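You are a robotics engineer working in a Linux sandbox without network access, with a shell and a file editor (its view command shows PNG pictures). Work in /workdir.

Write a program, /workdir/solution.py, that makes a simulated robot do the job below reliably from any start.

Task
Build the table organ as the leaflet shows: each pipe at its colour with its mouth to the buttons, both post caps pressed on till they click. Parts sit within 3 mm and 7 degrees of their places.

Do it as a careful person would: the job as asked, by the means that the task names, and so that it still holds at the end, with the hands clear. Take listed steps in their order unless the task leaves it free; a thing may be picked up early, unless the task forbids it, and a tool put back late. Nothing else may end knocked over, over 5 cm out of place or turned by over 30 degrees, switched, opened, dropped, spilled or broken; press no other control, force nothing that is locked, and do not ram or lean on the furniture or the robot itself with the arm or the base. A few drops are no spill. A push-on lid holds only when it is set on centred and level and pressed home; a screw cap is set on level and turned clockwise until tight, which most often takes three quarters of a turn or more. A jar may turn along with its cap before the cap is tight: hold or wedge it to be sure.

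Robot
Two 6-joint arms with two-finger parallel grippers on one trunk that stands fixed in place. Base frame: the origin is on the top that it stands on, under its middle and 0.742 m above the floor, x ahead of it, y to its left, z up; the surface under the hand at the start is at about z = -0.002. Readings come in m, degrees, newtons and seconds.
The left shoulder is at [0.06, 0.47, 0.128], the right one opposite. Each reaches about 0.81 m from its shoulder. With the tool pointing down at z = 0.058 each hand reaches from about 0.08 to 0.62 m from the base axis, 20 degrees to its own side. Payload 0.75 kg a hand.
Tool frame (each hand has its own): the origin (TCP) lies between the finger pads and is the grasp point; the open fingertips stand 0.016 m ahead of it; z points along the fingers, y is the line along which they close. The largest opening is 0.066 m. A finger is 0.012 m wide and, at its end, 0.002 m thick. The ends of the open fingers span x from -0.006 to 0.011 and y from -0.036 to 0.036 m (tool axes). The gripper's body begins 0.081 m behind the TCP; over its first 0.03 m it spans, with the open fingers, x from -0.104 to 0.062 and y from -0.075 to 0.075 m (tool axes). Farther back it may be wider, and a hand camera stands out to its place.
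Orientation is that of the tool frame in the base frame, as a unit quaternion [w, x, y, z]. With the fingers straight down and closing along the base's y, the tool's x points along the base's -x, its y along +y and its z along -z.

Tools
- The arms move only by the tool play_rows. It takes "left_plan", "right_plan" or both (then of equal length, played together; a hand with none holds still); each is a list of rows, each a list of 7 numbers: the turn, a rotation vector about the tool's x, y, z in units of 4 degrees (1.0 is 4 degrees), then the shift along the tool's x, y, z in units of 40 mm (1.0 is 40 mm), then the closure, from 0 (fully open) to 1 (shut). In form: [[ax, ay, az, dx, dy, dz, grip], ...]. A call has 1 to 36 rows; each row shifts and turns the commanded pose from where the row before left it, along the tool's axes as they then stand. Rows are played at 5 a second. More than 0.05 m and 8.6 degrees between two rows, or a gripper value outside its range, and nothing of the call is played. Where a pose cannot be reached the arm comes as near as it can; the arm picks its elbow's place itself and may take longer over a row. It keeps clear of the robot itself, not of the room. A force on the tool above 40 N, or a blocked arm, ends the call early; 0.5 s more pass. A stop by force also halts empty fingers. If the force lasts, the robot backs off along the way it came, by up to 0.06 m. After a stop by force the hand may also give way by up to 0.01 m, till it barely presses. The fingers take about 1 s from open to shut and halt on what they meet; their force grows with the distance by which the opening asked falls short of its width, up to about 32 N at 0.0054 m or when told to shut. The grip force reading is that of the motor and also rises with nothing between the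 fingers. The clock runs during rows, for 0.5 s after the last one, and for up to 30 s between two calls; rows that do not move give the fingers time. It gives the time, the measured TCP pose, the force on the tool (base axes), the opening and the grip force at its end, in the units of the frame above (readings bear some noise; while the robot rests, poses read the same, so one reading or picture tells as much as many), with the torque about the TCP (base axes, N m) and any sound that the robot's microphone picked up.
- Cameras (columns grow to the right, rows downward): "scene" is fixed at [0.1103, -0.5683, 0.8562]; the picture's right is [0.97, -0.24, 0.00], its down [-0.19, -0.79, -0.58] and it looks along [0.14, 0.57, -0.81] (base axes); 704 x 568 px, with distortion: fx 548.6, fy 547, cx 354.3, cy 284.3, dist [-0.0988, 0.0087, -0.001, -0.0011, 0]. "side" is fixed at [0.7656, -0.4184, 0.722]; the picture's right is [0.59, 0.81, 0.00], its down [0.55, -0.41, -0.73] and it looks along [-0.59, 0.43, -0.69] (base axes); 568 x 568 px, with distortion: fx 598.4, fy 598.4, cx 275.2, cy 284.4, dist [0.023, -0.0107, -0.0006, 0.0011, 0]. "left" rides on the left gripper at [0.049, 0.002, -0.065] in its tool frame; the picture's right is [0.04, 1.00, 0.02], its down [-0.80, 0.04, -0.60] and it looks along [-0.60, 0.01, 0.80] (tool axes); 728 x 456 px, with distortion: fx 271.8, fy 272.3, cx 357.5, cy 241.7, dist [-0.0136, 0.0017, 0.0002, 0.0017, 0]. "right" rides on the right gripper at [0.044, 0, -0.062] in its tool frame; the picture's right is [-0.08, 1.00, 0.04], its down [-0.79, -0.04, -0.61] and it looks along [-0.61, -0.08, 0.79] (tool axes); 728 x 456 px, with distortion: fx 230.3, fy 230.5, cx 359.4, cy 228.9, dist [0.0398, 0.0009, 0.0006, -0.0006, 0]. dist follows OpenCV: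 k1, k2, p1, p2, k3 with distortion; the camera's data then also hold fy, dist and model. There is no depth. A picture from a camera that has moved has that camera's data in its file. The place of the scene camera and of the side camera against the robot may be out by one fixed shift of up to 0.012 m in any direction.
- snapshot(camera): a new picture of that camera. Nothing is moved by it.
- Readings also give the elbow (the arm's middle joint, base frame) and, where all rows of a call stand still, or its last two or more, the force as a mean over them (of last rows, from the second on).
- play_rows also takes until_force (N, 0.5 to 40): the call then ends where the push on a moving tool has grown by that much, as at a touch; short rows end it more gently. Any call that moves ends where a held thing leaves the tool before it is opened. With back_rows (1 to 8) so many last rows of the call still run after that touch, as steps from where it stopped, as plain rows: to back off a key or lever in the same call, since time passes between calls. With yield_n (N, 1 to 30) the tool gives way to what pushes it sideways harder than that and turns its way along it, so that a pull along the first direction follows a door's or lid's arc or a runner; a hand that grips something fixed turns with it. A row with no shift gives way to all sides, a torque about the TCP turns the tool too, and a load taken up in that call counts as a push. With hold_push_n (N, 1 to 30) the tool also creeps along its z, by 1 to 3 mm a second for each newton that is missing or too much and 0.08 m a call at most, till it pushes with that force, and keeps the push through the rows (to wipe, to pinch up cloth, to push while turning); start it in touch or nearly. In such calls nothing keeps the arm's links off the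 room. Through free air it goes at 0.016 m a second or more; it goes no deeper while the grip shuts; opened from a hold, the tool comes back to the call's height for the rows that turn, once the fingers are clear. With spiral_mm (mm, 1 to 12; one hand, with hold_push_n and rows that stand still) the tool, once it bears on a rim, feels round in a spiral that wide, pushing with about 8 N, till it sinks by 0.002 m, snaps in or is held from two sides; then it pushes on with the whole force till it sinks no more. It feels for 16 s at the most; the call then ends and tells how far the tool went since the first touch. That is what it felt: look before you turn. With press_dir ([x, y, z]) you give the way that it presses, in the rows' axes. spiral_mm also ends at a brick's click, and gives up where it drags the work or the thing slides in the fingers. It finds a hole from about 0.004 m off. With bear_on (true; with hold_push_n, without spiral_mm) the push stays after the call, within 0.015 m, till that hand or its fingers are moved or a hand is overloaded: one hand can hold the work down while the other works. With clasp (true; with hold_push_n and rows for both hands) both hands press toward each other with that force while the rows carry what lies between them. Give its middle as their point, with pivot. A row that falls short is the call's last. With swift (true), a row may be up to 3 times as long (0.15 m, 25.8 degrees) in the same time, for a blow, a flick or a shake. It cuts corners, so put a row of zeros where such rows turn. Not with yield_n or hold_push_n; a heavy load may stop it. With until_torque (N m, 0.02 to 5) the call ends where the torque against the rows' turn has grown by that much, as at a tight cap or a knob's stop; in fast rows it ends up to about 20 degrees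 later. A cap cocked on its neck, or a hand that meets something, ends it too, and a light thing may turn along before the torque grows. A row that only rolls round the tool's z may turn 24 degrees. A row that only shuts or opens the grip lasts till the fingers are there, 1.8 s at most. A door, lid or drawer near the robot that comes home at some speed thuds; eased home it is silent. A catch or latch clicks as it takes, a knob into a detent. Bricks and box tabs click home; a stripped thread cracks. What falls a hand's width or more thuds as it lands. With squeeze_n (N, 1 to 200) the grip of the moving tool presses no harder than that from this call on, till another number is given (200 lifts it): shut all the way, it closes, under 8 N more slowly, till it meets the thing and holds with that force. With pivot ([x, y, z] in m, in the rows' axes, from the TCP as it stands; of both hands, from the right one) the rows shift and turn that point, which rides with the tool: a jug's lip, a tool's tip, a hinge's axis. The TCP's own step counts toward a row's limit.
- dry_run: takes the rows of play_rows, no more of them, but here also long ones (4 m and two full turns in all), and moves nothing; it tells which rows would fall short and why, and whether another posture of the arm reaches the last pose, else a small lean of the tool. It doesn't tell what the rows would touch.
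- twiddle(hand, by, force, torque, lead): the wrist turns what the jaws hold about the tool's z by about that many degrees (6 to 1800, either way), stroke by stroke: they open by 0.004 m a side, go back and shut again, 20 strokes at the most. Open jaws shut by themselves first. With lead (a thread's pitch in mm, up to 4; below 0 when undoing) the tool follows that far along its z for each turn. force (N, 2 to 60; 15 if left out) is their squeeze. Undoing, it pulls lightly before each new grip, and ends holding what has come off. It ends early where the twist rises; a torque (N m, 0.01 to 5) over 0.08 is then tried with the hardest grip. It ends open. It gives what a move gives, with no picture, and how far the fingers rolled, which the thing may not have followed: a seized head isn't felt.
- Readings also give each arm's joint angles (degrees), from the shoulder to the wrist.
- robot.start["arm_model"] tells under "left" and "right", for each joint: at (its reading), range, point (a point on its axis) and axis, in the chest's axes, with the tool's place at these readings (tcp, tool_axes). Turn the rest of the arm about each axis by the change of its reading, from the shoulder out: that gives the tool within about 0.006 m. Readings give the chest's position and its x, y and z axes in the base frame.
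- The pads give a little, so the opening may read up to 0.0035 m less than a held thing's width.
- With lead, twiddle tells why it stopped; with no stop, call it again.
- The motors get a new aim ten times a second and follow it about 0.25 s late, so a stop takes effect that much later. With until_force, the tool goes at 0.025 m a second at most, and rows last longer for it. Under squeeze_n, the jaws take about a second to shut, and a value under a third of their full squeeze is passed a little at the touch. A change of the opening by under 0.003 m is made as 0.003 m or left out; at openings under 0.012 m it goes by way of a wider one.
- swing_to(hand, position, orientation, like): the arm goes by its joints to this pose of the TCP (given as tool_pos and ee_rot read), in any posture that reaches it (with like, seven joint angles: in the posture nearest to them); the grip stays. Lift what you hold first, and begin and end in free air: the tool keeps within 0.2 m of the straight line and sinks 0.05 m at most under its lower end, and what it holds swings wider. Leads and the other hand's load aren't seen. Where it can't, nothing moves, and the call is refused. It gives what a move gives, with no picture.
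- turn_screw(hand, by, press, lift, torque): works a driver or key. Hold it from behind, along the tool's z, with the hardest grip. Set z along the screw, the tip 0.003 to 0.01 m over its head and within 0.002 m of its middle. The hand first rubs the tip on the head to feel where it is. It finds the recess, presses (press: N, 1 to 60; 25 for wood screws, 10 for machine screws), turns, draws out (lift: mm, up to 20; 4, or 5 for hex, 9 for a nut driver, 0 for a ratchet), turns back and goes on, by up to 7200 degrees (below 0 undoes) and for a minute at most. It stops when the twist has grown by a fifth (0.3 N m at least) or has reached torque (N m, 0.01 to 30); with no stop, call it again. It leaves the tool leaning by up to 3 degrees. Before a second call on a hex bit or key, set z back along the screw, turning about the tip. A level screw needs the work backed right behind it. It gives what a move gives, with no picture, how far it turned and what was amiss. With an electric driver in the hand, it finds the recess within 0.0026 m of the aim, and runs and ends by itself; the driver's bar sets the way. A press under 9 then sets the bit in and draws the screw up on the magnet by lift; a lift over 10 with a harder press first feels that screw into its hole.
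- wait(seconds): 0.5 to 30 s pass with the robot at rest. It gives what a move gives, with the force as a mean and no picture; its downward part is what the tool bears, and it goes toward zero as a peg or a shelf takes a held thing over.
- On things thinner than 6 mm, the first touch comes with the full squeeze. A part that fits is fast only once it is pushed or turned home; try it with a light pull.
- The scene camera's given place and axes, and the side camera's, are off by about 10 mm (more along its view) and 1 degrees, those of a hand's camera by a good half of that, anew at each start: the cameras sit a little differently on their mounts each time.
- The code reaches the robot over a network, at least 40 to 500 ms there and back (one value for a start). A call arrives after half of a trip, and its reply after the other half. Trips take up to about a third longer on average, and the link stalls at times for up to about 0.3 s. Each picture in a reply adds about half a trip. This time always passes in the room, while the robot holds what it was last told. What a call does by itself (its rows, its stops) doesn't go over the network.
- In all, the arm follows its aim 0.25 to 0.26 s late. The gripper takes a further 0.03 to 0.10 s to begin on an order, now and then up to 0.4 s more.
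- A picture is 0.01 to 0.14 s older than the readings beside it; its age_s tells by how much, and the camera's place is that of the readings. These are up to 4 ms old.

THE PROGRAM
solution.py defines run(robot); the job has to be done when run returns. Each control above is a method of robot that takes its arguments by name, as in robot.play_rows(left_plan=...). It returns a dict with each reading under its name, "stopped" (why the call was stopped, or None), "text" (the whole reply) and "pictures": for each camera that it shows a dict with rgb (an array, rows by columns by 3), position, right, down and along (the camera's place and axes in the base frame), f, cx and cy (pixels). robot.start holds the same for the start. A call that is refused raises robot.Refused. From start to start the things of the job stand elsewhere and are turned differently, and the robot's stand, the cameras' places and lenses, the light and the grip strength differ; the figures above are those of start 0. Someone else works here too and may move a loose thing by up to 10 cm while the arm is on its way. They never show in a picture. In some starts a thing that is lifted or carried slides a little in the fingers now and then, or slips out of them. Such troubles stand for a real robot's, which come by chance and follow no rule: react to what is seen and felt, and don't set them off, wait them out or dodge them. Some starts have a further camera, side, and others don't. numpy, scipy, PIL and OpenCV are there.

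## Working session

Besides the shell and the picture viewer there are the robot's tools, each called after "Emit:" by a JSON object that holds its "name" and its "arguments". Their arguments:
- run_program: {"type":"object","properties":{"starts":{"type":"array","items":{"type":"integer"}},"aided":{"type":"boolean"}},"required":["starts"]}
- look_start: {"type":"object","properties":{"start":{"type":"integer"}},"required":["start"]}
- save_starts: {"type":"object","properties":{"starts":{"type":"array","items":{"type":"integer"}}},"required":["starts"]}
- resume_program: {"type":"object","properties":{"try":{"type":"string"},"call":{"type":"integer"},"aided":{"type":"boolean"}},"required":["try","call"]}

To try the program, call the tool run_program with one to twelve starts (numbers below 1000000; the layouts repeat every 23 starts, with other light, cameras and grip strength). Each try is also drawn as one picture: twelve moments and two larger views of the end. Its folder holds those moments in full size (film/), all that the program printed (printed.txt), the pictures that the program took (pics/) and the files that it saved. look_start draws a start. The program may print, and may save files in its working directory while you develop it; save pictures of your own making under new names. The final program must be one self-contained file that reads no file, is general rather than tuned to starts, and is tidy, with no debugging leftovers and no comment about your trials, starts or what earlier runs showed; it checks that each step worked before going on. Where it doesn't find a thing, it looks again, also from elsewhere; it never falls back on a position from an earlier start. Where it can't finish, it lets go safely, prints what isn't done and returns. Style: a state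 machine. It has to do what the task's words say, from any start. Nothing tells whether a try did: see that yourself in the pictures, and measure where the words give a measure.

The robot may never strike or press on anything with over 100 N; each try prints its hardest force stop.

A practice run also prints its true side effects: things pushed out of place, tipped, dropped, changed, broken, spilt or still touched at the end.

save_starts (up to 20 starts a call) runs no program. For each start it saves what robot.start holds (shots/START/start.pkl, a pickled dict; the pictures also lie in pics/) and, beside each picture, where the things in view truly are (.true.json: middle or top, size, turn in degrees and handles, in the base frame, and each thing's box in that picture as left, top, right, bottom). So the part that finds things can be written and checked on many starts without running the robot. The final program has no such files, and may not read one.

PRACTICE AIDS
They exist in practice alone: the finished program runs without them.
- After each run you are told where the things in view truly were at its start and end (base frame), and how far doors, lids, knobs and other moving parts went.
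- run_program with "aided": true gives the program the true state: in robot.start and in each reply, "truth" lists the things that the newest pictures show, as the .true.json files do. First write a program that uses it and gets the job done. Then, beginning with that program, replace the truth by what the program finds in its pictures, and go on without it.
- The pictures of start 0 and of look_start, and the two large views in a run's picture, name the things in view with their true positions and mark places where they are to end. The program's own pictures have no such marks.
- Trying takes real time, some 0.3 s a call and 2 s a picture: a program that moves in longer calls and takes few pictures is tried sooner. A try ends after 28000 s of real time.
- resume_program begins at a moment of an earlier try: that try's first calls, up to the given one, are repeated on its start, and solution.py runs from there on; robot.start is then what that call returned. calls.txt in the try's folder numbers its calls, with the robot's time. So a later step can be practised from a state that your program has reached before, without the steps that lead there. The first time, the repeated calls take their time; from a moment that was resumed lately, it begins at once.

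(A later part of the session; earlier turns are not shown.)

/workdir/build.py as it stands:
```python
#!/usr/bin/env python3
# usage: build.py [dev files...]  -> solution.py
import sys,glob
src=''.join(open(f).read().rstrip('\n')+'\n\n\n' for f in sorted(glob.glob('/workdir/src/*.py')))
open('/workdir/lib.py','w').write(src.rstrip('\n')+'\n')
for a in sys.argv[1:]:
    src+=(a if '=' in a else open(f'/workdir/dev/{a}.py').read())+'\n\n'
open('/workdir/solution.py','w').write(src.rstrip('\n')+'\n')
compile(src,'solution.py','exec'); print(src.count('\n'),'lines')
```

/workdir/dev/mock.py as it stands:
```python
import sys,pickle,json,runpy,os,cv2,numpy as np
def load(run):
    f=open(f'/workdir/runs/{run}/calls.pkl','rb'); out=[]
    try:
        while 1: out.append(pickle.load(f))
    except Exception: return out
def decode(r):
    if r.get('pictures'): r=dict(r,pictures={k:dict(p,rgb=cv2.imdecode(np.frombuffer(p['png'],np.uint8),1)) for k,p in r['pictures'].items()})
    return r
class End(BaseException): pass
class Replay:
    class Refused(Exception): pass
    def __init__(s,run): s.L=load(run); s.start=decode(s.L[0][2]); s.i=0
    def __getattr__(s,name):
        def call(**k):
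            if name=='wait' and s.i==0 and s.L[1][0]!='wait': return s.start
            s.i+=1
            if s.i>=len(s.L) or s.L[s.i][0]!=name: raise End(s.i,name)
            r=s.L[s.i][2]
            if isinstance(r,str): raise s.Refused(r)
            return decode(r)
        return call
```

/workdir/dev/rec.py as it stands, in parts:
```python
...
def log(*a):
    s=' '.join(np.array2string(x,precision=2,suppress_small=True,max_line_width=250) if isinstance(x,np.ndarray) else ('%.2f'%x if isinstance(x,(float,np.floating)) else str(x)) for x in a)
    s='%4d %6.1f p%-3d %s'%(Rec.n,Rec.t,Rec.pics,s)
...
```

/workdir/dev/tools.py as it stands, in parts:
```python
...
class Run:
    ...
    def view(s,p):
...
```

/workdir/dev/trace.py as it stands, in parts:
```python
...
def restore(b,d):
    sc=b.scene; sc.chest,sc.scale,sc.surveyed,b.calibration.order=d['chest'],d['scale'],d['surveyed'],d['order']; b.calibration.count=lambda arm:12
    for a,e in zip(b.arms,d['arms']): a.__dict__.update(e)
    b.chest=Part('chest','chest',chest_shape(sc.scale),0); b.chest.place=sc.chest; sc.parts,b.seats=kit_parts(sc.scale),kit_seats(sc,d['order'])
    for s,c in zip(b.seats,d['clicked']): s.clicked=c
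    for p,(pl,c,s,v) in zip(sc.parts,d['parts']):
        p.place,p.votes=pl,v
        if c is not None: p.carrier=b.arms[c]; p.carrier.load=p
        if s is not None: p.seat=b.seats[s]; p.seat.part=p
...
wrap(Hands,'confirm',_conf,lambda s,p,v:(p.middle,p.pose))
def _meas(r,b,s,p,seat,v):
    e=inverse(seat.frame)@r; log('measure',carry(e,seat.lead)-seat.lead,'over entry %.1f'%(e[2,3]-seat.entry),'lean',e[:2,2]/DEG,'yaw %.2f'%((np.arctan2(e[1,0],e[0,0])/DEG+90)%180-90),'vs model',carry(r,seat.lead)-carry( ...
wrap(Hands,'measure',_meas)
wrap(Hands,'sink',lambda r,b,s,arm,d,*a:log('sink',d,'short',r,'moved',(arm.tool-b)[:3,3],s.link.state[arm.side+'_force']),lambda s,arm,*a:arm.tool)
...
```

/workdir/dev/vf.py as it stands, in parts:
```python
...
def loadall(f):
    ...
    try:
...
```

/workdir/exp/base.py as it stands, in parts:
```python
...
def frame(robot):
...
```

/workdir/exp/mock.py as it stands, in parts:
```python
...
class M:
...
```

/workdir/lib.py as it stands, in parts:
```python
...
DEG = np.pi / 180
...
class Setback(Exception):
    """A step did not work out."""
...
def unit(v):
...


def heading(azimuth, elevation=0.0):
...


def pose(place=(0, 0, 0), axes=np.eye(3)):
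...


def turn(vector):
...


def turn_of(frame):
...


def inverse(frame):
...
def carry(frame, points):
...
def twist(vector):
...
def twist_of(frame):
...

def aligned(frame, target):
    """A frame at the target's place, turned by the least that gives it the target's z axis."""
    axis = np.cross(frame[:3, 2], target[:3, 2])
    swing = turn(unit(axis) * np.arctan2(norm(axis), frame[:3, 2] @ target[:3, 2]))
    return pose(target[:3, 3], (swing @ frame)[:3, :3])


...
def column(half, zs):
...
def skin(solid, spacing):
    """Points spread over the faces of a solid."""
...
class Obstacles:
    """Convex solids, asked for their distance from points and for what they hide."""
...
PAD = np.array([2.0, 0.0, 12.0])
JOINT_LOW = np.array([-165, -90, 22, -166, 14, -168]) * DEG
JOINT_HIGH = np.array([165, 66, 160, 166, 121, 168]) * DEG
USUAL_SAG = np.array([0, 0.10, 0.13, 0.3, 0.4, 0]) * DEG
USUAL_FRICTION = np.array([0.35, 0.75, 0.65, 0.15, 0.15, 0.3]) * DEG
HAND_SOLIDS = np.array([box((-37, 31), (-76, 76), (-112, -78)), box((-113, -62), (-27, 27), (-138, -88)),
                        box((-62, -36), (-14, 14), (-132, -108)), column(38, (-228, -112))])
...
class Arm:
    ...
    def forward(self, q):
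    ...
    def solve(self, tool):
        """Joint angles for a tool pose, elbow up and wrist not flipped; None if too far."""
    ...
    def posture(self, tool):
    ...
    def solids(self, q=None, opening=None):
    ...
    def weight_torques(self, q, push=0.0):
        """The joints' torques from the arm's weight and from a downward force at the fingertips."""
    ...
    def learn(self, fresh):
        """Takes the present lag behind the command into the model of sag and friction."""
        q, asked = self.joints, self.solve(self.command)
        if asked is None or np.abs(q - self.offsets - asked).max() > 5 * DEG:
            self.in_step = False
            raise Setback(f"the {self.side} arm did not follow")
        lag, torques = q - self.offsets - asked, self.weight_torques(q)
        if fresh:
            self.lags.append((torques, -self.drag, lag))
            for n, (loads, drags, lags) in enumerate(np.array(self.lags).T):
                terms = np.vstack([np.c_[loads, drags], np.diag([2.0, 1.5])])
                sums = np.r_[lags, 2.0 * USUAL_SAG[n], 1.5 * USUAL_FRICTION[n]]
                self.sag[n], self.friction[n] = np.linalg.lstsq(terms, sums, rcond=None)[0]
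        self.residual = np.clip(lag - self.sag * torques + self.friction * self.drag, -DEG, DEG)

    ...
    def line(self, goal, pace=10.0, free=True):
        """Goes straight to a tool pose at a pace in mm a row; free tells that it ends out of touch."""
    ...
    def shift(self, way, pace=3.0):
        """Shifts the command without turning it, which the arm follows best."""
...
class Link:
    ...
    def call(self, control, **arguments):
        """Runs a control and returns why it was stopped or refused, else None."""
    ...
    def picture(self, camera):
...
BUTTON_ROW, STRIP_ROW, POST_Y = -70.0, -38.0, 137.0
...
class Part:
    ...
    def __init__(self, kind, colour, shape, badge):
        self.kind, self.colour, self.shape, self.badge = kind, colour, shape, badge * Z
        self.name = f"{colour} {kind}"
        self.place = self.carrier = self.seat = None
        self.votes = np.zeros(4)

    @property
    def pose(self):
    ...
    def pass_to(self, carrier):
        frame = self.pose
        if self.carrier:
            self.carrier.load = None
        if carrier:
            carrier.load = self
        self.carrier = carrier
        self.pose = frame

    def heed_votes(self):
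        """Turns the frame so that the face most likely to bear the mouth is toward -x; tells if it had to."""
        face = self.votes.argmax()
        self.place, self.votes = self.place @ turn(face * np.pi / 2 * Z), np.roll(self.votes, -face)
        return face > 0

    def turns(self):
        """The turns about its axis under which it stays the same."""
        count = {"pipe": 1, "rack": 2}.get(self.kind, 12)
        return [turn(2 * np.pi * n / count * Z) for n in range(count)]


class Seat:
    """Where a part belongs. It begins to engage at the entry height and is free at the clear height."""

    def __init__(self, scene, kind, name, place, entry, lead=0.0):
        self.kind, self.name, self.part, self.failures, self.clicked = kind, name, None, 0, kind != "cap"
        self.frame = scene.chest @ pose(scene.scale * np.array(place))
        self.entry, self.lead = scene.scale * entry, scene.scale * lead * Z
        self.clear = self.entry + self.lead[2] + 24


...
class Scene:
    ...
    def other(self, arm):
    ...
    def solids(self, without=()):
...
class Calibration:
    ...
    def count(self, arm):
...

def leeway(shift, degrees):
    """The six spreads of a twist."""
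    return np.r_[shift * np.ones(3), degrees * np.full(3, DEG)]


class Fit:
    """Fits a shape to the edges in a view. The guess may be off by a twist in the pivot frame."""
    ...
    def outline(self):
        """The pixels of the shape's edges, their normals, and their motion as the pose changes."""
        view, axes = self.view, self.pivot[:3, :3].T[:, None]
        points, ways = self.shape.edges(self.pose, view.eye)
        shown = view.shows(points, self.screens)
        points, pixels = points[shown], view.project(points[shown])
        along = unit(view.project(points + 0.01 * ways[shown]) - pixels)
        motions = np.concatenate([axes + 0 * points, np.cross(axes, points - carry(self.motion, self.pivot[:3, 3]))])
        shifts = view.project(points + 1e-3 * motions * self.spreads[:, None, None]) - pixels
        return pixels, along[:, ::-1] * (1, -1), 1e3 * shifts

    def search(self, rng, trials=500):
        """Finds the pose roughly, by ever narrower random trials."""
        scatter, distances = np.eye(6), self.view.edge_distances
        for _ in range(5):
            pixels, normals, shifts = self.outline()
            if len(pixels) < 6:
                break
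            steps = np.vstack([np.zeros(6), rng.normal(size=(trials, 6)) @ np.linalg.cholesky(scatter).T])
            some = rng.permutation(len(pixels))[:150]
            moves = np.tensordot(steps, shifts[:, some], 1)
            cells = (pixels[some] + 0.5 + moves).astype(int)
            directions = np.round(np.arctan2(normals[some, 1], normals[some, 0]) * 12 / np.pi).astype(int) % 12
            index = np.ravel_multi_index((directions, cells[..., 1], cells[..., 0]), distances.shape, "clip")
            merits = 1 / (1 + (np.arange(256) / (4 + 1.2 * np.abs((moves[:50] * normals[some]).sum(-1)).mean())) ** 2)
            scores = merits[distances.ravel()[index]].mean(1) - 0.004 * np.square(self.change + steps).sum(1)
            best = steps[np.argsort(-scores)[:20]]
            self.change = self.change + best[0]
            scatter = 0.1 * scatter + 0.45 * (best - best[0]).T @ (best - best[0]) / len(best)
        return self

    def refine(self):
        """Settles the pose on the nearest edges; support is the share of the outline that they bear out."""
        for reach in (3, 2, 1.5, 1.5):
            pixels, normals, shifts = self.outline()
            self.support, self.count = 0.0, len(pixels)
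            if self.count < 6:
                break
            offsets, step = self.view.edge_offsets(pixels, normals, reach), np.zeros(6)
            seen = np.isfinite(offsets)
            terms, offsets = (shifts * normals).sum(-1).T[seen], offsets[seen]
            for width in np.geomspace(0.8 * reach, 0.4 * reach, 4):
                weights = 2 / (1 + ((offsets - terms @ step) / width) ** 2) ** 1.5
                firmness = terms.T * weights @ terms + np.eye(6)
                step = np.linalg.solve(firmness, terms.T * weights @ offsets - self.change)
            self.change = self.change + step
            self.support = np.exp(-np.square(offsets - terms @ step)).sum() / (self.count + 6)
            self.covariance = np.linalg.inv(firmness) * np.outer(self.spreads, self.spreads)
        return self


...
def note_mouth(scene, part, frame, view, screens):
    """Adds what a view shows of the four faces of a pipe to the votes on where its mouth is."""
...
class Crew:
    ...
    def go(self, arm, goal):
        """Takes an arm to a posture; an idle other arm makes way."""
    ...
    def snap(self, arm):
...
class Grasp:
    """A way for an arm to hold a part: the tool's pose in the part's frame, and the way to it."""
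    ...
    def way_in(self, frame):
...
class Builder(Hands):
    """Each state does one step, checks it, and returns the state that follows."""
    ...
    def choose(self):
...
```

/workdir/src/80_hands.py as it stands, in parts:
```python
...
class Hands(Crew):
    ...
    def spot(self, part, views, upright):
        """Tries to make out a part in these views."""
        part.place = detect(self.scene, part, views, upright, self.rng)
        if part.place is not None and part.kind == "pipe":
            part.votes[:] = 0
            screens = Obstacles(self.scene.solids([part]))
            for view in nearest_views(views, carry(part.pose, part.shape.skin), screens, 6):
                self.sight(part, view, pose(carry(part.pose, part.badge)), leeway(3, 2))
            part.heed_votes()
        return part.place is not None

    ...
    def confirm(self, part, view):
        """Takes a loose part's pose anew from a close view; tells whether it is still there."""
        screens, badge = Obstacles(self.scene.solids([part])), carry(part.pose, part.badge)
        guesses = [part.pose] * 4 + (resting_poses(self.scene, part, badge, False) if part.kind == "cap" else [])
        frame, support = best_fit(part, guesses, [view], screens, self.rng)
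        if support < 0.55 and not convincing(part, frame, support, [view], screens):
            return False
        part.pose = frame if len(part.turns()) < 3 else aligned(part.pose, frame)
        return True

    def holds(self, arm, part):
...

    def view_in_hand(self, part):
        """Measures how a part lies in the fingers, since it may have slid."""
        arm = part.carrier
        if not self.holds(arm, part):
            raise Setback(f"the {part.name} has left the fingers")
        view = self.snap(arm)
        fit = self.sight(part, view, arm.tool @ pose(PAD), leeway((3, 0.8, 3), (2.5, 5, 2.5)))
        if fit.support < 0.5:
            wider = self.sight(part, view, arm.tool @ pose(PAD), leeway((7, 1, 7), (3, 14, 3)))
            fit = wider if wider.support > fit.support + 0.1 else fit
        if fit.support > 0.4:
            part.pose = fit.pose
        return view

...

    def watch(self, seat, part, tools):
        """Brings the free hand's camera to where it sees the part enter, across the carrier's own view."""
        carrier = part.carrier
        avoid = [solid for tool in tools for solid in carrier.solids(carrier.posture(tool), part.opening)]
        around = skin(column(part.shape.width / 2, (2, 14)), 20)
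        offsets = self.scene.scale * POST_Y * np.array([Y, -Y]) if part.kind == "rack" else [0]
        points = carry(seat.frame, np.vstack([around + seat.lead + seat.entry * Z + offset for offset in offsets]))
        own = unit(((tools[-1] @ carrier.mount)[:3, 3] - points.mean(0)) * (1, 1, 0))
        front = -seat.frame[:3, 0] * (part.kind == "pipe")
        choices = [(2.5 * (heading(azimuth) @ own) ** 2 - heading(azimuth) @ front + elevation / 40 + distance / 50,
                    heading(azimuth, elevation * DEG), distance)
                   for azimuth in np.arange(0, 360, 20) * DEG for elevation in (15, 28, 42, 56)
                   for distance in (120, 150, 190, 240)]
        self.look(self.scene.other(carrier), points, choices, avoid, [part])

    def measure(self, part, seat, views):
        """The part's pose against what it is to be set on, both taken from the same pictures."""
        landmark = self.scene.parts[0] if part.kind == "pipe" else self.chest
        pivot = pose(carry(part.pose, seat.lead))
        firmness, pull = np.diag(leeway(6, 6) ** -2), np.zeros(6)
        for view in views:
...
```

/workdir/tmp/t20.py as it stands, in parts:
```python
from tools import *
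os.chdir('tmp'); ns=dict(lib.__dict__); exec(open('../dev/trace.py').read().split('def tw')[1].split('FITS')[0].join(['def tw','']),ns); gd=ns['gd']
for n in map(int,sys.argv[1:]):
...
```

View /workdir/tmp/m.png

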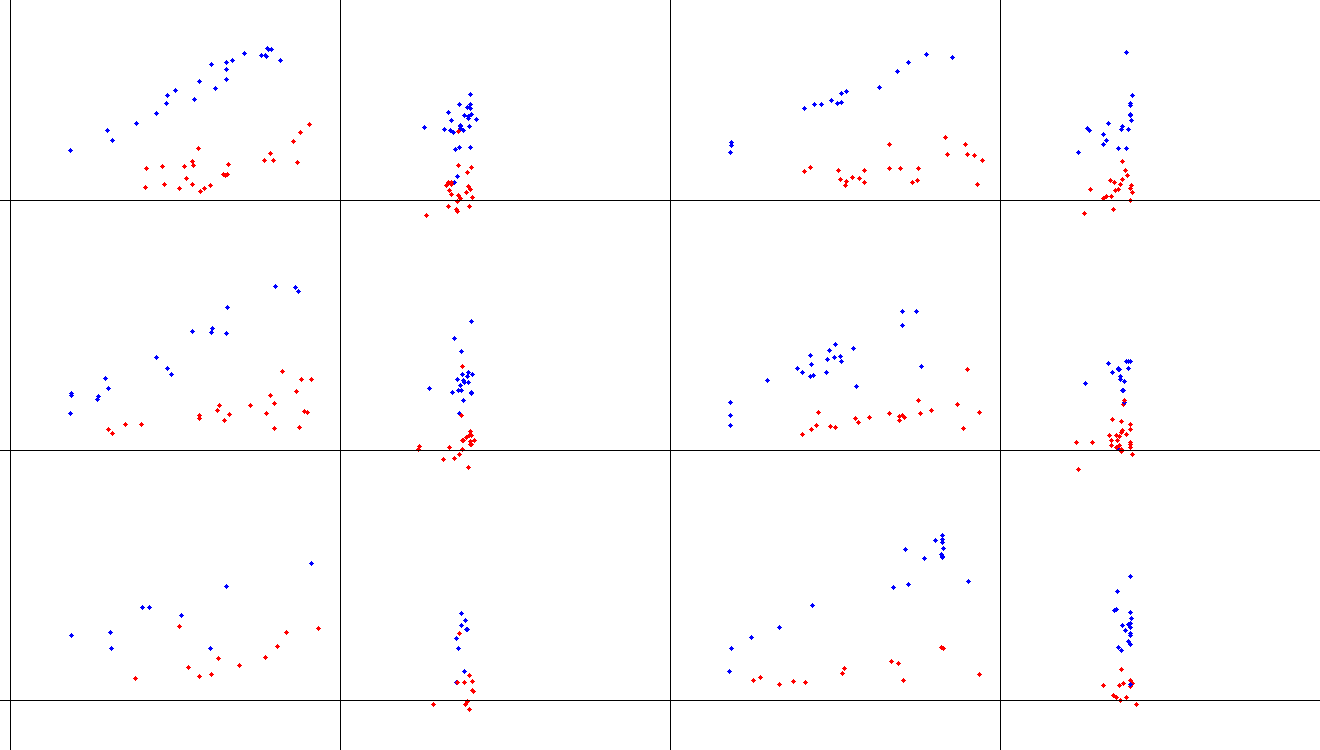

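```bash
cd /workdir && cat > tmp/u4.py <<'E'
from tools import *
for run in sys.argv[1:]:
    d=pickle.load(open(f'runs/{run}/d.pkl','rb')); r=Run(run); a=r.c.arms[0]; L=[];W=[];Tq=[];tags=[]
    for tag,cmd,tool,q,st in d['out']:
        T=a.forward(q); J=np.array([np.r_[(a.forward(q+1e-4*e)-T)[:3,3]/1000,turn_of(a.forward(q+1e-4*e)@inverse(T))]/1e-4 for e in np.eye(6)]).T
        w=np.r_[st['left_mean force'] if 'left_mean force' in st else st['left_force'],st['left_moment']]
        L.append((q-a.solve(cmd))/DEG); W.append(w); Tq.append(J.T@w); tags.append(tag)
    L,W,Tq=map(np.array,(L,W,Tq)); S=np.array([t in 'LS' for t in tags]); M=np.c_[L,np.ones(len(L))]
    x=np.linalg.lstsq(M[S],Tq[S],rcond=None)[0]; print(x.T,'res',(Tq[S]-M[S]@x).std(0))
    for k in range(5): print(L[S][9*k+1:9*k+9].mean(0),L[S][9*k+1:9*k+9].std(0),Tq[S][9*k+1:9*k+9].mean(0),Tq[S][9*k+1:9*k+9].std(0))
    print(Tq[[t=='Nt1' for t in tags]][:,3:].T)
E
./py tmp/u4.py 014_start6
```

```text
[[-0.42  0.13 -0.02  0.03  0.19  1.43 -0.25]
 [-0.42  0.79  1.86  2.02  1.87  1.06 -2.43]
 [-1.41 -1.46  2.25  5.93  3.65  3.48 -1.54]
 [-0.19  0.02  0.13  0.29  0.26  0.63 -0.24]
 [-0.63 -1.39  0.99  3.45  2.02  1.83 -0.17]
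 [ 0.19 -0.   -0.02  0.16 -0.   -0.03  0.  ]] res [0.24 0.33 0.4  0.08 0.2  0.02]
[-0.47  0.64  0.85  0.37  0.44 -0.34] [0.03 0.05 0.11 0.02 0.08 0.03] [-0.42  1.1   2.82 -0.02  1.68 -0.04] [0.27 0.28 0.24 0.09 0.11 0.02]
[ 0.41  2.01 -0.3  -0.11  0.69  0.38] [0.03 0.07 0.11 0.03 0.05 0.05] [ 0.48 -0.05 -2.44  0.07 -1.78  0.05] [0.21 0.21 0.13 0.07 0.08 0.03]
[-0.43  1.86  0.01  0.25  0.23 -0.29] [0.07 0.06 0.08 0.06 0.06 0.08] [-0.18 -0.21 -2.47 -0.17 -1.76 -0.04] [0.25 0.19 0.17 0.09 0.08 0.02]
[ 0.34  0.28  1.43  0.13 -0.11  0.45] [0.04 0.07 0.11 0.05 0.05 0.08] [0.23 0.84 2.73 0.19 1.7  0.04] [0.22 0.27 0.21 0.09 0.06 0.02]
[-0.29  0.58 -0.04 -0.02  0.49 -0.21] [0.02 0.08 0.13 0.04 0.06 0.07] [-0.24 -1.36 -1.24 -0.18 -0.35 -0.05] [0.32 0.46 0.4  0.1  0.14 0.02]
[[ 0.03  0.04  0.01 -0.01 -0.01  0.01 -0.02  0.  ]
 [ 0.73  0.75  0.7   0.5   0.03  0.74  0.23  0.17]
 [-0.01  0.01 -0.02 -0.01 -0.02  0.02 -0.04 -0.03]]
```

```bash
cd /workdir && python3 - <<'E'
import re
def sub(f,a,b,n=1):
    s=open(f).read(); assert s.count(a)>=1,(f,a); assert n!=1 or s.count(a)==1,(f,a,s.count(a)); open(f,'w').write(s.replace(a,b))
open('dev/ed.py','w').write('''def sub(f,a,b,n=1):
    import glob
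    f=glob.glob('/workdir/src/'+f+'*')[0] if f[0].isdigit() else f
    s=open(f).read(); assert s.count(a)>=1,(f,a); assert n!=1 or s.count(a)==1,(f,a,s.count(a)); open(f,'w').write(s.replace(a,b))
def put(f,name,text):
    """replace the def/class of this name by text"""
    import glob,re
    f=glob.glob('/workdir/src/'+f+'*')[0] if f[0].isdigit() else f
    L=open(f).read().split('\\n'); hits=[i for i,l in enumerate(L) if re.match(r'\\s*(def|class) '+name+r'\\b',l)]; assert len(hits)==1,(name,hits)
    i=hits[0]; ind=len(L[i])-len(L[i].lstrip()); j=i+1
    while j<len(L) and (not L[j].strip() or len(L[j])-len(L[j].lstrip())>ind): j+=1
    while not L[j-1].strip(): j-=1
    if not text:
        while L[i-1].strip().startswith('@'): i-=1
        while j<len(L)-1 and not L[j].strip(): j+=1
    open(f,'w').write('\\n'.join(L[:i]+(text.strip('\\n').split('\\n') if text else [])+L[j:]))
''')
E
cat > tmp/e.py <<'E'
from ed import *
# load-dependent friction
sub('20','''USUAL_SAG = np.array([0, 0.10, 0.13, 0.3, 0.4, 0]) * DEG
USUAL_FRICTION = np.array([0.35, 0.75, 0.65, 0.15, 0.15, 0.3]) * DEG
''','''USUAL_SAG = np.array([0, 0.115, 0.115, 0.45, 0.4, 0]) * DEG
USUAL_FRICTION = np.array([0.32, 0.24, 0.22, 0.1, 0.1, 0.25]) * DEG
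LOAD_FRICTION = np.array([0, 0.055, 0.055, 0, 0, 0]) * DEG
''')
put('20','aim','''
    def lag(self, torques):
        """How far the joints rest from their command under these torques, dragged as they are."""
        return self.sag * torques - (self.friction + LOAD_FRICTION * np.abs(torques)) * self.drag

    def aim(self, q, push=0.0):
        """The command under which the joints rest at q and push down so hard."""
        return self.forward(q - self.offsets - self.lag(self.weight_torques(q, -push)) - self.residual)
''')
sub('20','self.lags.append((torques, -self.drag, lag))','self.lags.append((torques, -self.drag, lag + LOAD_FRICTION * np.abs(torques) * self.drag))')
sub('20','np.clip(lag - self.sag * torques + self.friction * self.drag, -DEG, DEG)','np.clip(lag - self.lag(torques), -DEG, DEG)')
# fit weights
sub('60','''"""The pixels of the shape's edges, their normals, and their motion as the pose changes."""''','''"""The pixels of the shape's edges, their normals, their motion as the pose changes, and their variances."""''')
sub('60','return pixels, along[:, ::-1] * (1, -1), 1e3 * shifts','return pixels, along[:, ::-1] * (1, -1), 1e3 * shifts, 0.4 + (0.35 * view.focal[0] / view.depth(points)) ** 2')
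sub('60','''            pixels, normals, shifts = self.outline()
            if len''','''            pixels, normals, shifts, _ = self.outline()
            if len''')
sub('60','''            pixels, normals, shifts = self.outline()
            self''','''            pixels, normals, shifts, variances = self.outline()
            self''')
sub('60','weights = 2 / (1 + ((offsets - terms @ step) / width) ** 2) ** 1.5','weights = (1 + ((offsets - terms @ step) / width) ** 2) ** -1.5 / variances[seen]')
# clues
sub('30','''        self.votes = np.zeros(4)
''','''        self.votes, self.clues = np.zeros(4), {}
''')
sub('30','''        self.pose = frame

    def heed''','''        self.pose = frame
        self.clues = {"grasp": (self.place, np.diag(GRIP_PLAY ** -2))}

    def take_clue(self, source, frame, covariance):
        """Sets a carried part's place to the best of what each source has last told of it."""
        seen = inverse(self.carrier.tool) @ frame
        self.clues[source] = (aligned(self.place, seen) if self.round else seen), np.linalg.inv(covariance)
        pull = sum(firmness @ twist_of(pose(-PAD) @ place @ inverse(self.place) @ pose(PAD))
                   for place, firmness in self.clues.values())
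        self.place = pose(PAD) @ twist(self.covariance @ pull) @ pose(-PAD) @ self.place

    @property
    def covariance(self):
        return np.linalg.inv(sum(firmness for _, firmness in self.clues.values()))

    def doubt(self, point):
        """The level way along which a point of the carried part is least known, as long as its spread."""
        lever = carry(self.place, point) - PAD
        motion = self.carrier.tool[:2, :3] @ np.c_[np.eye(3), np.cross(np.eye(3), lever).T]
        variances, ways = np.linalg.eigh(motion @ self.covariance @ motion.T)
        return np.r_[np.sqrt(variances[1]) * ways[:, 1], 0]

    def heed''')
put('30','heed_votes','''
    def heed_votes(self):
        """Turns the frame so that the face most likely to bear the mouth is toward -x; tells if it had to."""
        face = self.votes.argmax()
        spin = turn(face * np.pi / 2 * Z)
        self.place, self.votes = self.place @ spin, np.roll(self.votes, -face)
        self.clues = {source: (place @ spin, firmness) for source, (place, firmness) in self.clues.items()}
        return face > 0
''')
sub('30','''        self.name = f"{colour} {kind}"
''','''        self.name, self.round = f"{colour} {kind}", kind in ("cap", "button")
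''')
put('60','leeway','')
sub('10','''def aligned(''','''def leeway(shift, degrees):
    """The six spreads of a twist."""
    return np.r_[shift * np.ones(3), degrees * np.full(3, DEG)]


def aligned(''')
sub('20','''JOINT_LOW =''','''GRIP_PLAY = leeway((3, 2, 3), (2, 5, 2))
JOINT_LOW =''')
put('80','sight','''
    def sight(self, part, view, pivot, spreads, motion=np.eye(4)):
        screens = Obstacles(self.scene.solids([part]))
        fit = sight(part.shape, motion @ part.pose, pivot, spreads, view, screens, self.rng)
        if part.kind == "pipe" and fit.support > 0.45:
            note_mouth(self.scene, part, fit.pose, view, screens)
        return fit
''')
put('80','view_in_hand','''
    def measure(self, part, view, source, landmark=None):
        """Takes a carried part's place from a view, if need be against a landmark in the same picture."""
        pivot, motion = part.carrier.tool @ pose(PAD), np.eye(4)
        depth = np.r_[0.006 * carry(inverse(pivot), view.eye), 0, 0, 0]
        covariance = np.outer(depth, depth) + np.diag(leeway(0.08, 0.1) ** 2)
        if landmark:
            ground = self.sight(landmark, view, pivot, leeway(2.5, 0.5))
            if ground.support < 0.4:
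                return False
            motion, covariance = ground.motion, covariance + ground.covariance
        fit = self.sight(part, view, pivot, GRIP_PLAY, motion)
        if fit.support < 0.55:
            wider = self.sight(part, view, pivot, GRIP_PLAY * (2.5, 1, 2.5, 1.5, 3, 1.5), motion)
            fit = wider if wider.support > fit.support + 0.1 else fit
        if fit.support > 0.4:
            part.take_clue(source, inverse(motion) @ fit.pose, covariance + fit.covariance)
        return fit.support > 0.4

    def view_in_hand(self, part, landmark=None):
        """Measures how a part lies in the fingers, since it may have slid."""
        if not self.holds(part.carrier, part):
            raise Setback(f"the {part.name} has left the fingers")
        return self.measure(part, self.snap(part.carrier), "hand", landmark)
''')
s=open('src/80_hands.py').read(); i=s.index('    def watch(')
s=s[:i]+'''    def watch(self, seat, part, tools):
        """Brings the free hand's camera to where it sees the part enter, across what is least known."""
        carrier = part.carrier
        avoid = [solid for tool in tools for solid in carrier.solids(carrier.posture(tool), part.opening)]
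        around = skin(column(part.shape.width / 2, (2, 14)), 20)
        offsets = self.scene.scale * POST_Y * np.array([Y, -Y]) if part.kind == "rack" else [0]
        points = carry(seat.frame, np.vstack([around + seat.lead + seat.entry * Z + offset for offset in offsets]))
        doubt, front = unit(part.doubt(seat.lead)), -seat.frame[:3, 0] * (part.kind == "pipe")
        choices = [(4 * (heading(azimuth) @ doubt) ** 2 - heading(azimuth) @ front + elevation / 40 + distance / 50,
                    heading(azimuth, elevation * DEG), distance)
                   for azimuth in np.arange(0, 360, 20) * DEG for elevation in (15, 28, 42, 56)
                   for distance in (120, 150, 190, 240)]
        return self.look(self.scene.other(carrier), points, choices, avoid, [part])

    def sink(self, arm, depth, pace=2.0):
        """Lowers the hand and tells by how much it fell short."""
        level = arm.tool[2, 3] - depth
        arm.shift(-depth * Z, pace)
        return arm.tool[2, 3] - level
'''
open('src/80_hands.py','w').write(s)
sub('80','if len(part.turns()) < 3 else aligned(part.pose, frame)','if not part.round else aligned(part.pose, frame)')
sub('dev/trace.py','''def _meas(r,b,s,p,seat,v):
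    e=inverse(seat.frame)@r; log('measure',carry(e,seat.lead)-seat.lead,'over entry %.1f'%(e[2,3]-seat.entry),'lean',e[:2,2]/DEG,'yaw %.2f'%((np.arctan2(e[1,0],e[0,0])/DEG+90)%180-90),'vs model',carry(r,seat.lead)-carry(p.pose,seat.lead))
''','''def rel(seat,f):
    e=inverse(seat.frame)@f; return np.r_[carry(e,seat.lead)-seat.lead-seat.entry*Z,e[:2,2]/DEG,(np.arctan2(e[1,0]-e[0,1],e[0,0]+e[1,1])/DEG+90)%180-90]
def _meas(r,b,s,p,v,src,lm=None):
    if lm and r: log('measure',src,rel(s.seat,p.pose),'own-fused',rel(s.seat,p.carrier.tool@p.clues[src][0])-rel(s.seat,p.pose),'doubt',p.doubt(s.seat.lead)[:2])
    elif not r: log('measure',src,'FAILED')
''')
sub('dev/trace.py','''p.carrier=b.arms[c]; p.carrier.load=p''','''p.carrier=b.arms[c]; p.pass_to(p.carrier)''')
E
./py tmp/e.py && cat > dev/d4.py <<'E'
def main(robot):
    import base64,zlib
    b=Builder(robot); restore(b,pickle.loads(zlib.decompress(base64.b64decode(RESUME)))); b.choose()
    for a in b.arms: a.lags=[]; a.sag=USUAL_SAG.copy(); a.friction=USUAL_FRICTION.copy()
    part,seat=b.part,b.seat; arm=part.carrier; lm=b.scene.parts[0]; other=b.scene.other(arm); rng=np.random.default_rng(1)
    grasp=Grasp(arm,part,inverse(part.place)); goal=seat.frame; tools=grasp.way_in(goal)
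    b.go(arm,arm.posture(pose(seat.clear*Z)@tools[-1])); av=[tools[0],tools[-1],pose(seat.entry*Z)@tools[-1],arm.tool]
    R=goal[:3,:3]
    def at(x,y,h,tilt=(0,0,0)): return goal@pose(seat.lead+(x,y,seat.entry+h))@turn(np.array(tilt)*DEG)@pose(-seat.lead)@inverse(part.place)
    def look(k): b.view_in_hand(part,lm); b.measure(part,b.snap(other),k,lm)
    def now(tag): r=rel(seat,part.pose); log('NOW',tag,r,b.link.state[arm.side+'_force'] if arm.side+'_force' in b.link.state else ''); return r
    b.view_in_hand(part,lm); b.measure(part,b.watch(seat,part,av),0,lm)
    arm.line(at(0,0,14),6); look(0); b.measure(part,b.watch(seat,part,av),1,lm)
    def out():
        arm.residual=np.zeros(6); arm.line(pose((14-rel(seat,part.pose)[2])*Z)@arm.tool,5); look(1)
    for k in range(6):
        for h in (9,5.5,2.5): arm.line(at(0,0,h),2); now('peck')
        arm.line(at(0,0,-4),1.5,False); now('PECKED'); out()
    for k in range(8):
        s=np.array([(1,1),(-1,-1),(1,-1),(-1,1)][k%4]); tilt=5*np.array([-s[1],s[0],0])
        for h in (9,4,0.5): arm.line(at(*(-2*s),h,tilt),2); now('tilt')
        arm.line(at(*(1.5*s),-0.5,tilt),1,False); now('slid')
        arm.line(at(*(1.0*s),-5,tilt),1.5,False); now('TILTED'); out()
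    for k in range(4):
        s=1.5*heading(rng.uniform(0,7))[:2]
        for h in (8,2): arm.line(at(*s,h),2); now('spiral')
        r=b.link.call('play_rows',**{arm.side+'_plan':[[0,0,0,0,0,0,1]]*3},hold_push_n=2,spiral_mm=[5,9][k%2],press_dir=(-arm.tool[2,:3]).tolist()); now('SPIRALED'); arm.in_step=False; look(1); out()
E
cat > dev/res.py <<'E'
# res.py run [call] -> lists states or prints RESUME arg
from vf import *
import base64,zlib
S=loadall(f'/workdir/runs/{sys.argv[1]}/states.pkl')
if len(sys.argv)<3: print(' '.join(f"{s['n']}:{s['state']}" for s in S if s['state']!='choose'))
else:
    d=[s for s in S if s['n']==int(sys.argv[2])][-1]; print("RESUME='%s'"%base64.b64encode(zlib.compress(pickle.dumps(d))).decode())
E
python3 build.py && ./py dev/res.py 013_start6 && sed -n 329,334p runs/013_start6/calls.txt && python3 build.py rec trace d4 "$(./py dev/res.py 013_start6 332)"
```

```text
1883 lines
82:survey 114:pick 122:carry_on 123:insert 180:recover 180:carry_on 181:insert 205:pick 213:carry_on 214:insert 243:find 253:pick 261:carry_on 262:insert 289:pick 297:carry_on 310:carry_on 322:carry_on 323:insert 331:carry_on 332:insert 371:pick 380:carry_on 381:recover 381:carry_on 382:recover 382:carry_on 383:recover 383:carry_on 384:recover 384:carry_on
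329 572.4 s snapshot
330 572.9 s snapshot
331 573.5 s snapshot
332 574.2 s snapshot
333 583.0 s play_rows
334 585.6 s play_rows
2015 lines
```

Emit:
{"name": "resume_program", "arguments": {"try": "013_start6", "call": 332, "aided": true}}

```text
start 6: the program ran to its end; ended at 920 s after 159 calls; force stops 0; side effects: organ pipe green is still touched; organ finial1 was dropped, not set down; picture: runs/015_start6/film.png
truly, at the start (base frame, m): pipe rack middle [0.277, 0.08, 0.017], turned 96.0 degrees; red tipped pipe middle [0.431, 0.381, 0.096], turned 95.0 degrees; organ button middle [0.406, 0.249, 0.023], turned -105.0 degrees; orange tipped pipe middle [0.441, 0.276, 0.087], turned -177.0 degrees; organ button middle [0.314, 0.305, 0.023], turned -159.0 degrees; yellow tipped pipe middle [0.489, -0.233, 0.08], turned 95.0 degrees; organ button middle [0.282, 0.327, 0.023], turned -177.0 degrees; green tipped pipe middle [0.427, 0.434, 0.076], turned 101.0 degrees; organ button middle [0.343, 0.455, 0.023], turned 149.0 degrees; teal tipped pipe middle [0.484, -0.18, 0.069], turned -177.0 degrees; organ button middle [0.416, -0.108, 0.023], turned -50.0 degrees; blue tipped pipe middle [0.436, 0.329, 0.064], turned 95.0 degrees; organ button middle [0.347, -0.209, 0.023], turned 179.0 degrees; purple tipped pipe middle [0.494, -0.286, 0.059], turned 101.0 degrees; organ button middle [0.402, -0.237, 0.023], turned 101.0 degrees; white tipped pipe middle [0.479, -0.127, 0.056], turned 95.0 degrees
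truly, at the end (base frame, m): pipe rack middle [0.428, 0.071, 0.105], turned 95.0 degrees; red tipped pipe middle [0.432, 0.381, 0.096], turned 95.0 degrees; organ button middle [0.406, 0.249, 0.023], turned -105.0 degrees; orange tipped pipe middle [0.441, 0.276, 0.087], turned -177.0 degrees; organ button middle [0.315, 0.305, 0.023], turned -159.0 degrees; yellow tipped pipe middle [0.489, -0.233, 0.08], turned 95.0 degrees; organ button middle [0.283, 0.327, 0.023], turned -177.0 degrees; green tipped pipe middle [0.425, 0.086, 0.174], turned -85.0 degrees; organ button middle [0.343, 0.455, 0.023], turned 149.0 degrees; teal tipped pipe middle [0.484, -0.18, 0.069], turned -177.0 degrees; organ button middle [0.416, -0.108, 0.023], turned -50.0 degrees; blue tipped pipe middle [0.437, 0.329, 0.064], turned 95.0 degrees; organ button middle [0.347, -0.209, 0.023], turned 179.0 degrees; purple tipped pipe middle [0.494, -0.286, 0.059], turned 101.0 degrees; organ button middle [0.402, -0.237, 0.023], turned 101.0 degrees; white tipped pipe middle [0.479, -0.127, 0.056], turned 95.0 degrees
```

```bash
cd /workdir; ./lg 015_start6 0 999 "travel|  sight|  line|measure hand" | sed -E 's/^[0-9]+ p[0-9]+ //; s/NOW //; s/doubt.*//' | cut -c1-260
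```

```text
measure 0 [1.4 -2.2 48.7 -1.1 0.4 -0.4] own-fused [0.6 -0.1 0.8 -0.2 0.0 -0.0] 
measure 0 [1.1 0.2 13.1 0.0 0.0 0.3] own-fused [0.0 -0.0 0.6 -0.3 0.1 0.2] 
measure 1 [0.9 0.0 13.1 -0.2 0.1 0.] own-fused [-0.1 -0.6 0.6 0.2 1.1 -0.5] 
peck [-0.2 0.2 9.4 0.1 0.1 0.0] [1.0, -0.5, 2.5]
peck [-1.4 0.2 4.4 0.3 -0.2 0.0] [-1.5, 1.3, -0.3]
peck [0.2 -0.7 2.7 -0.0 0.0 -0.1] [1.2, -1.5, 2.6]
PECKED [-0.1 0.0 -3.1 -0.0 0.2 -0.3] [0.5, -1.4, 3.2]
measure 1 [1.3 0.8 15.2 -0.7 0.0 -0.1] own-fused [-0.4 -2.1 0.7 0.4 1.0 -0.9] 
peck [0.0 -0.2 8.8 -0.0 -0. -0.2] [1.0, -1.2, 3.3]
peck [-0.3 -0.4 6.7 0.1 0.0 -0.0] [1.4, -0.4, 2.6]
peck [0.8 0.3 1.2 -0.0 -0.1 0.1] [1.5, -0.7, 1.1]
PECKED [-0.6 0.1 -3.2 0.3 -0.0 0.1] [1.0, -1.5, 2.2]
measure 1 [0.6 0.0 12.6 0.2 -0.1 -0.1] own-fused [-0.0 -0.5 0.3 0.0 0.2 -0.6] 
peck [-0.7 -0.5 9.3 0.1 0.0 -0.0] [7.6, -4.1, 1.7]
peck [0.6 0.3 6.2 -0.1 -0.0 0.0] [6.4, -3.4, 2.6]
peck [-0.9 -0.4 1.4 0.0 0.1 -0.1] [1.5, -0.2, 3.6]
PECKED [-0.3 -0.0 -3.7 0.2 -0.1 0.1] [2.5, -0.7, 3.0]
measure 1 [0.6 -1.5 14.1 0.0 0.1 -0.1] own-fused [-0.0 -0.3 0.5 0.1 0.2 -0.7] 
peck [0.2 0.5 9.0 0.0 -0.1 0.1] [8.1, -4.5, 1.2]
peck [0.2 -0.6 6.2 -0.2 0.1 -0.3] [0.5, -0.5, 3.3]
peck [-1.2 0.0 1.6 0.2 -0.0 -0.0] [1.8, -0.2, 2.4]
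PECKED [-0.3 -1.5 -3.1 0.3 0.4 0.2] [1.6, -1.2, 2.5]
measure 1 [0.2 -1.3 13.3 0.4 0.2 0.2] own-fused [0.3 1.2 0.3 -0.1 -0.6 -0.4] 
peck [0.8 -0.3 10.5 0.1 0.1 0.2] [7.8, -3.5, 1.9]
peck [-1.0 -1. 4.8 0.0 0.0 0.0] [6.5, -3.6, 1.5]
peck [-0.0 0.2 1.7 -0.2 0.1 -0.4] [1.2, -1.6, 2.5]
PECKED [1.2 -1.9 -0.6 -0.2 0.3 0.2] [1.3, 0.2, 6.9]
measure 1 [0.6 -2.8 15.8 0.0 0.3 0.5] own-fused [1.0 4.1 0.5 -0.5 -1.7 -0.1] 
peck [-0.1 0.5 8. -0.0 -0.1 -0.0] [6.0, -4.4, 1.1]
peck [0.0 -0.1 4.3 0.0 0.1 -0.0] [1.1, -1.3, 2.4]
peck [0.6 0.9 2.1 -0.0 -0.1 0.2] [-0.9, 0.1, 0.8]
PECKED [-0.2 -1.0 -0.7 0.1 0.1 -0.1] [0.7, 0.7, 5.0]
measure 1 [1.0 -3.1 16.7 -0.0 0.4 -0.4] own-fused [0.8 3.1 0.4 -0.4 -1.5 -0.4] 
tilt [-4.8 0.2 3.9 5.3 4.2 -0.1] [-2.7, 0.1, 0.9]
tilt [-1.1 -3.2 6. 4.9 5.2 0.1] [1.6, -1.0, 2.7]
tilt [-1.4 -2.6 1.1 4.8 5.3 0.1] [2.3, -1.3, 2.7]
slid [-0.8 -1.8 1.3 4.8 5.4 -0.6] [-7.0, 1.3, -1.5]
TILTED [0.2 -2.5 0.4 5.0 5.6 -0.2] [1.4, -2.2, 5.2]
measure 1 [1.0 -3.2 13.7 4.6 6. 0.] own-fused [0.6 2.3 0.2 -0.3 -1.0 -0.3] 
tilt [2.2 0.8 10.2 -5.0 -4.9 -0.1] [-0.4, 0.9, -4.6]
tilt [1.5 1.5 4.6 -5.1 -5.0 -0.2] [7.1, -5.9, 1.9]
tilt [1.3 1.3 1.0 -4.8 -4.8 -0.0] [-0.6, -1.2, 2.4]
slid [1.0 0.9 -0.4 -4.9 -5.0 0.3] [5.4, -2.6, 4.9]
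TILTED [1.5 -3.7 -1.0 -5.2 -4.2 0.4] [2.0, -2.0, 8.6]
measure 1 [1.1 -5.6 13.6 -4.7 -4.2 0.5] own-fused [1.7 6.9 1.4 -0.7 -2.7 0.1] 
tilt [-3.0 0.3 10.4 4.4 -4.8 -0.0] [-5.9, 2.6, -2.7]
tilt [-1.2 1.1 3.9 5.1 -4.7 0.0] [-2.0, -1.1, 1.1]
tilt [-2.2 2.4 1.2 5.0 -5.1 -0.0] [8.5, -6.2, 2.4]
slid [1.4 -0.1 1.1 4.8 -5.1 0.0] [-8.2, 5.0, -1.5]
TILTED [2.7 -4.6 0.4 4.6 -4.1 0.2] [5.1, -2.2, 10.1]
measure 1 [0.9 -6.9 12.6 5.0 -3.8 1.1] own-fused [2.3 7.7 0.9 -1.1 -3.7 0.3] 
tilt [2.2 -1.6 10.6 -4.7 4.8 -0.4] [6.4, -4.8, 1.0]
tilt [2.6 -2.1 5.8 -5.1 5.1 0.2] [4.4, -2.2, 0.9]
tilt [2.1 -3.9 0.9 -5.3 5.4 -0.2] [-0.8, 0.9, 4.0]
slid [-0.8 1.9 0.6 -4.9 4.9 0.1] [5.8, -4.5, 0.4]
TILTED [0.4 0.1 1.1 -5.0 5.3 0.5] [0.3, 1.2, 7.7]
measure 1 [1.8 0.0 14.3 -6.2 5.4 -0.2] own-fused [1.2 4.9 0.2 -0.7 -2.4 0.3] 
tilt [-1.6 -3.4 7.9 4.9 5.1 0.1] [-6.6, 3.3, -3.0]
tilt [-0.4 -1.4 1.3 5.3 5.0 0.2] [2.5, -2.1, 4.1]
tilt [-3.6 -2.8 3.4 4.8 5.1 -0.2] [6.7, -3.5, -0.8]
slid [-1.5 -0.4 1.4 5.0 5.2 -0.2] [-3.8, 1.1, 3.2]
TILTED [-0.6 -1.0 1.3 4.9 5.4 -0.3] [-2.5, -0.3, 6.3]
measure 1 [-0.5 -1.5 13.3 5.0 5.5 -1.0] own-fused [0.8 2.9 0.1 -0.4 -1.4 -0.2] 
tilt [2.1 -1.1 10.8 -5.4 -4.3 -0.1] [2.4, -0.9, -2.5]
tilt [0.7 2.4 3.0 -4.5 -5.2 0.3] [-0.7, -1.6, 2.6]
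tilt [2.1 1.8 -0.3 -4.8 -5.0 -0.1] [0.9, -1.0, 2.6]
slid [-0.6 0.5 -0.0 -5.3 -5.1 0.0] [7.0, -4.4, 0.9]
TILTED [0.5 -1.4 -1.0 -5.9 -4.6 -0.3] [1.1, 0.0, 6.0]
measure 1 [2.1 -2.5 14.3 -6.5 -4.5 -0.8] own-fused [0.5 2.1 1.2 -0.0 -0.9 -0.3] 
tilt [-2.3 0.7 8.9 4.8 -5.1 0.0] [-7.3, 3.4, -4.5]
tilt [-1.3 1.3 4.4 5.1 -4.5 0.1] [3.7, -2.4, 2.6]
tilt [-2.5 1.6 0.8 4.7 -5.0 -0.4] [-1.7, 1.2, 2.9]
slid [-0.4 -0.8 0.7 5.2 -5.0 0.1] [-8.0, 3.8, -1.2]
TILTED [-0.3 -1.6 -5.0 5.2 -5. 0.0] [1.7, -2.8, 3.0]
measure 1 [-0.1 -0.3 11.2 5.3 -4.8 1.9] own-fused [1.1 3.5 0.6 -0.4 -0.8 0.4] 
tilt [2.8 -3.8 9.1 -4.9 5.2 -0.1] [7.3, -5.0, 1.8]
tilt [2.0 -2.1 4.3 -5.1 5.0 -0.1] [6.8, -3.9, 1.9]
tilt [1.7 -2.5 -0.5 -4.9 4.9 -0.1] [0.6, -1.6, 2.1]
slid [-0.2 2.5 0.8 -5.1 4.8 0.1] [6.3, -4.5, 0.8]
TILTED [1.0 0.5 0.7 -5.4 5.3 0.3] [1.2, 0.5, 7.2]
measure 1 [0.9 -0.1 14.5 -5.3 5.0 -0.6] own-fused [0.7 2.9 0.2 -0.4 -1.5 0.0] 
spiral [-1.5 -1.1 7.6 0.0 0.2 0.1] [-6.2, 5.7, -2.8]
spiral [-0.7 -0.6 0.8 -0.1 -0.2 -0.2] [0.2, 1.0, 1.7]
STOPPED play_rows stopped in row 3 (left hand): it sank and bears again, or is held from two sides; the commanded pose is now the measured one
TEXT play_rows the left tool went since the first touch: [-0.0005, 0.0004, -0.0059] | stopped in row 3 (left hand): it sank and bears again, or is held from two s
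SPIRALED [-1.4 -1.8 -45.6 -0.8 0.2 -0.2] [-0.3, -0.3, 0.2]
measure 1 [-0.8 -2.2 -46.6 -0.5 0.4 -1.4] own-fused [-1.3 -6.9 0.5 0.8 4.2 -1.1] 
measure 1 [-0.1 -2.7 15.5 -1.2 0.6 -0.8] own-fused [0.0 -0.2 0.5 0.1 0.3 -0.8] 
spiral [3.0 1.2 11.3 -0.1 0.1 0.0] [-3.5, 2.2, -0.1]
spiral [0.6 0.5 -0.0 -0.1 -0.2 -0.1] [0.8, -0.5, 4.4]
STOPPED play_rows stopped in row 3 (left hand): it sank and bears again, or is held from two sides; the commanded pose is now the measured one
TEXT play_rows the left tool went since the first touch: [-0.0026, -0.0011, -0.0452] | stopped in row 3 (left hand): it sank and bears again, or is held from two 
SPIRALED [-0.4 -2.5 -45.3 -0.9 0.7 -0.3] [-1.3, 0.9, -0.6]
measure 1 [-0.2 -2.4 -45.8 -0.7 0.4 -0.2] own-fused [1.0 4.3 -0.2 -0.9 -3.4 -1.2] 
measure 1 [-0.4 -3.3 16.7 -1.2 0.7 -0.3] own-fused [0.7 2.4 0.6 -0.2 -0.9 -0.3] 
spiral [-0.7 2.4 5.6 0.8 -0.1 -0.0] [-3.4, 1.4, 0.2]
spiral [2.6 1.2 3.5 -0.5 0.2 -0.1] [7.4, -3.8, 2.2]
TEXT play_rows the left tool went since the first touch: [-0.0061, 0.0027, -0.0404]
SPIRALED [0.0 0.6 -40.3 -2.9 2.1 -0.5] [0.5, 0.5, 4.5]
measure 1 [2.4 0.3 -39.9 -3.8 2.2 0.1] own-fused [-0.0 -2.3 0.0 -0.2 0.6 -0.1] 
measure 1 [-0.1 -0.7 14.6 -3.8 2.4 -0.0] own-fused [-0.1 -1.0 0.7 0.2 0.7 -0.4] 
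spiral [3.0 2.4 7.3 -0.2 -0.0 0.2] [-7.2, 3.0, -3.1]
spiral [0.9 -1.4 1.0 0.0 0.1 -0.2] [0.9, -0.9, 2.6]
STOPPED play_rows stopped in row 3 (left hand): it sank and bears again, or is held from two sides; the commanded pose is now the measured one
TEXT play_rows the left tool went since the first touch: [-0.0042, 0.0058, -0.0401] | stopped in row 3 (left hand): it sank and bears again, or is held from two s
SPIRALED [-1.5 1.0 -40.2 -0.6 1.6 -1.1] [-1.1, 0.9, 0.3]
measure 1 [0.4 0.8 -40.0 -0.9 1.4 -1.3] own-fused [0.4 0.9 0.0 -0.5 -1.7 -0.5] 
measure 1 [-0.6 1.0 15.6 -1.4 1.5 -1.3] own-fused [-0.6 -3.6 1.3 0.7 1.8 -0.6] 
cpu 11.63
```

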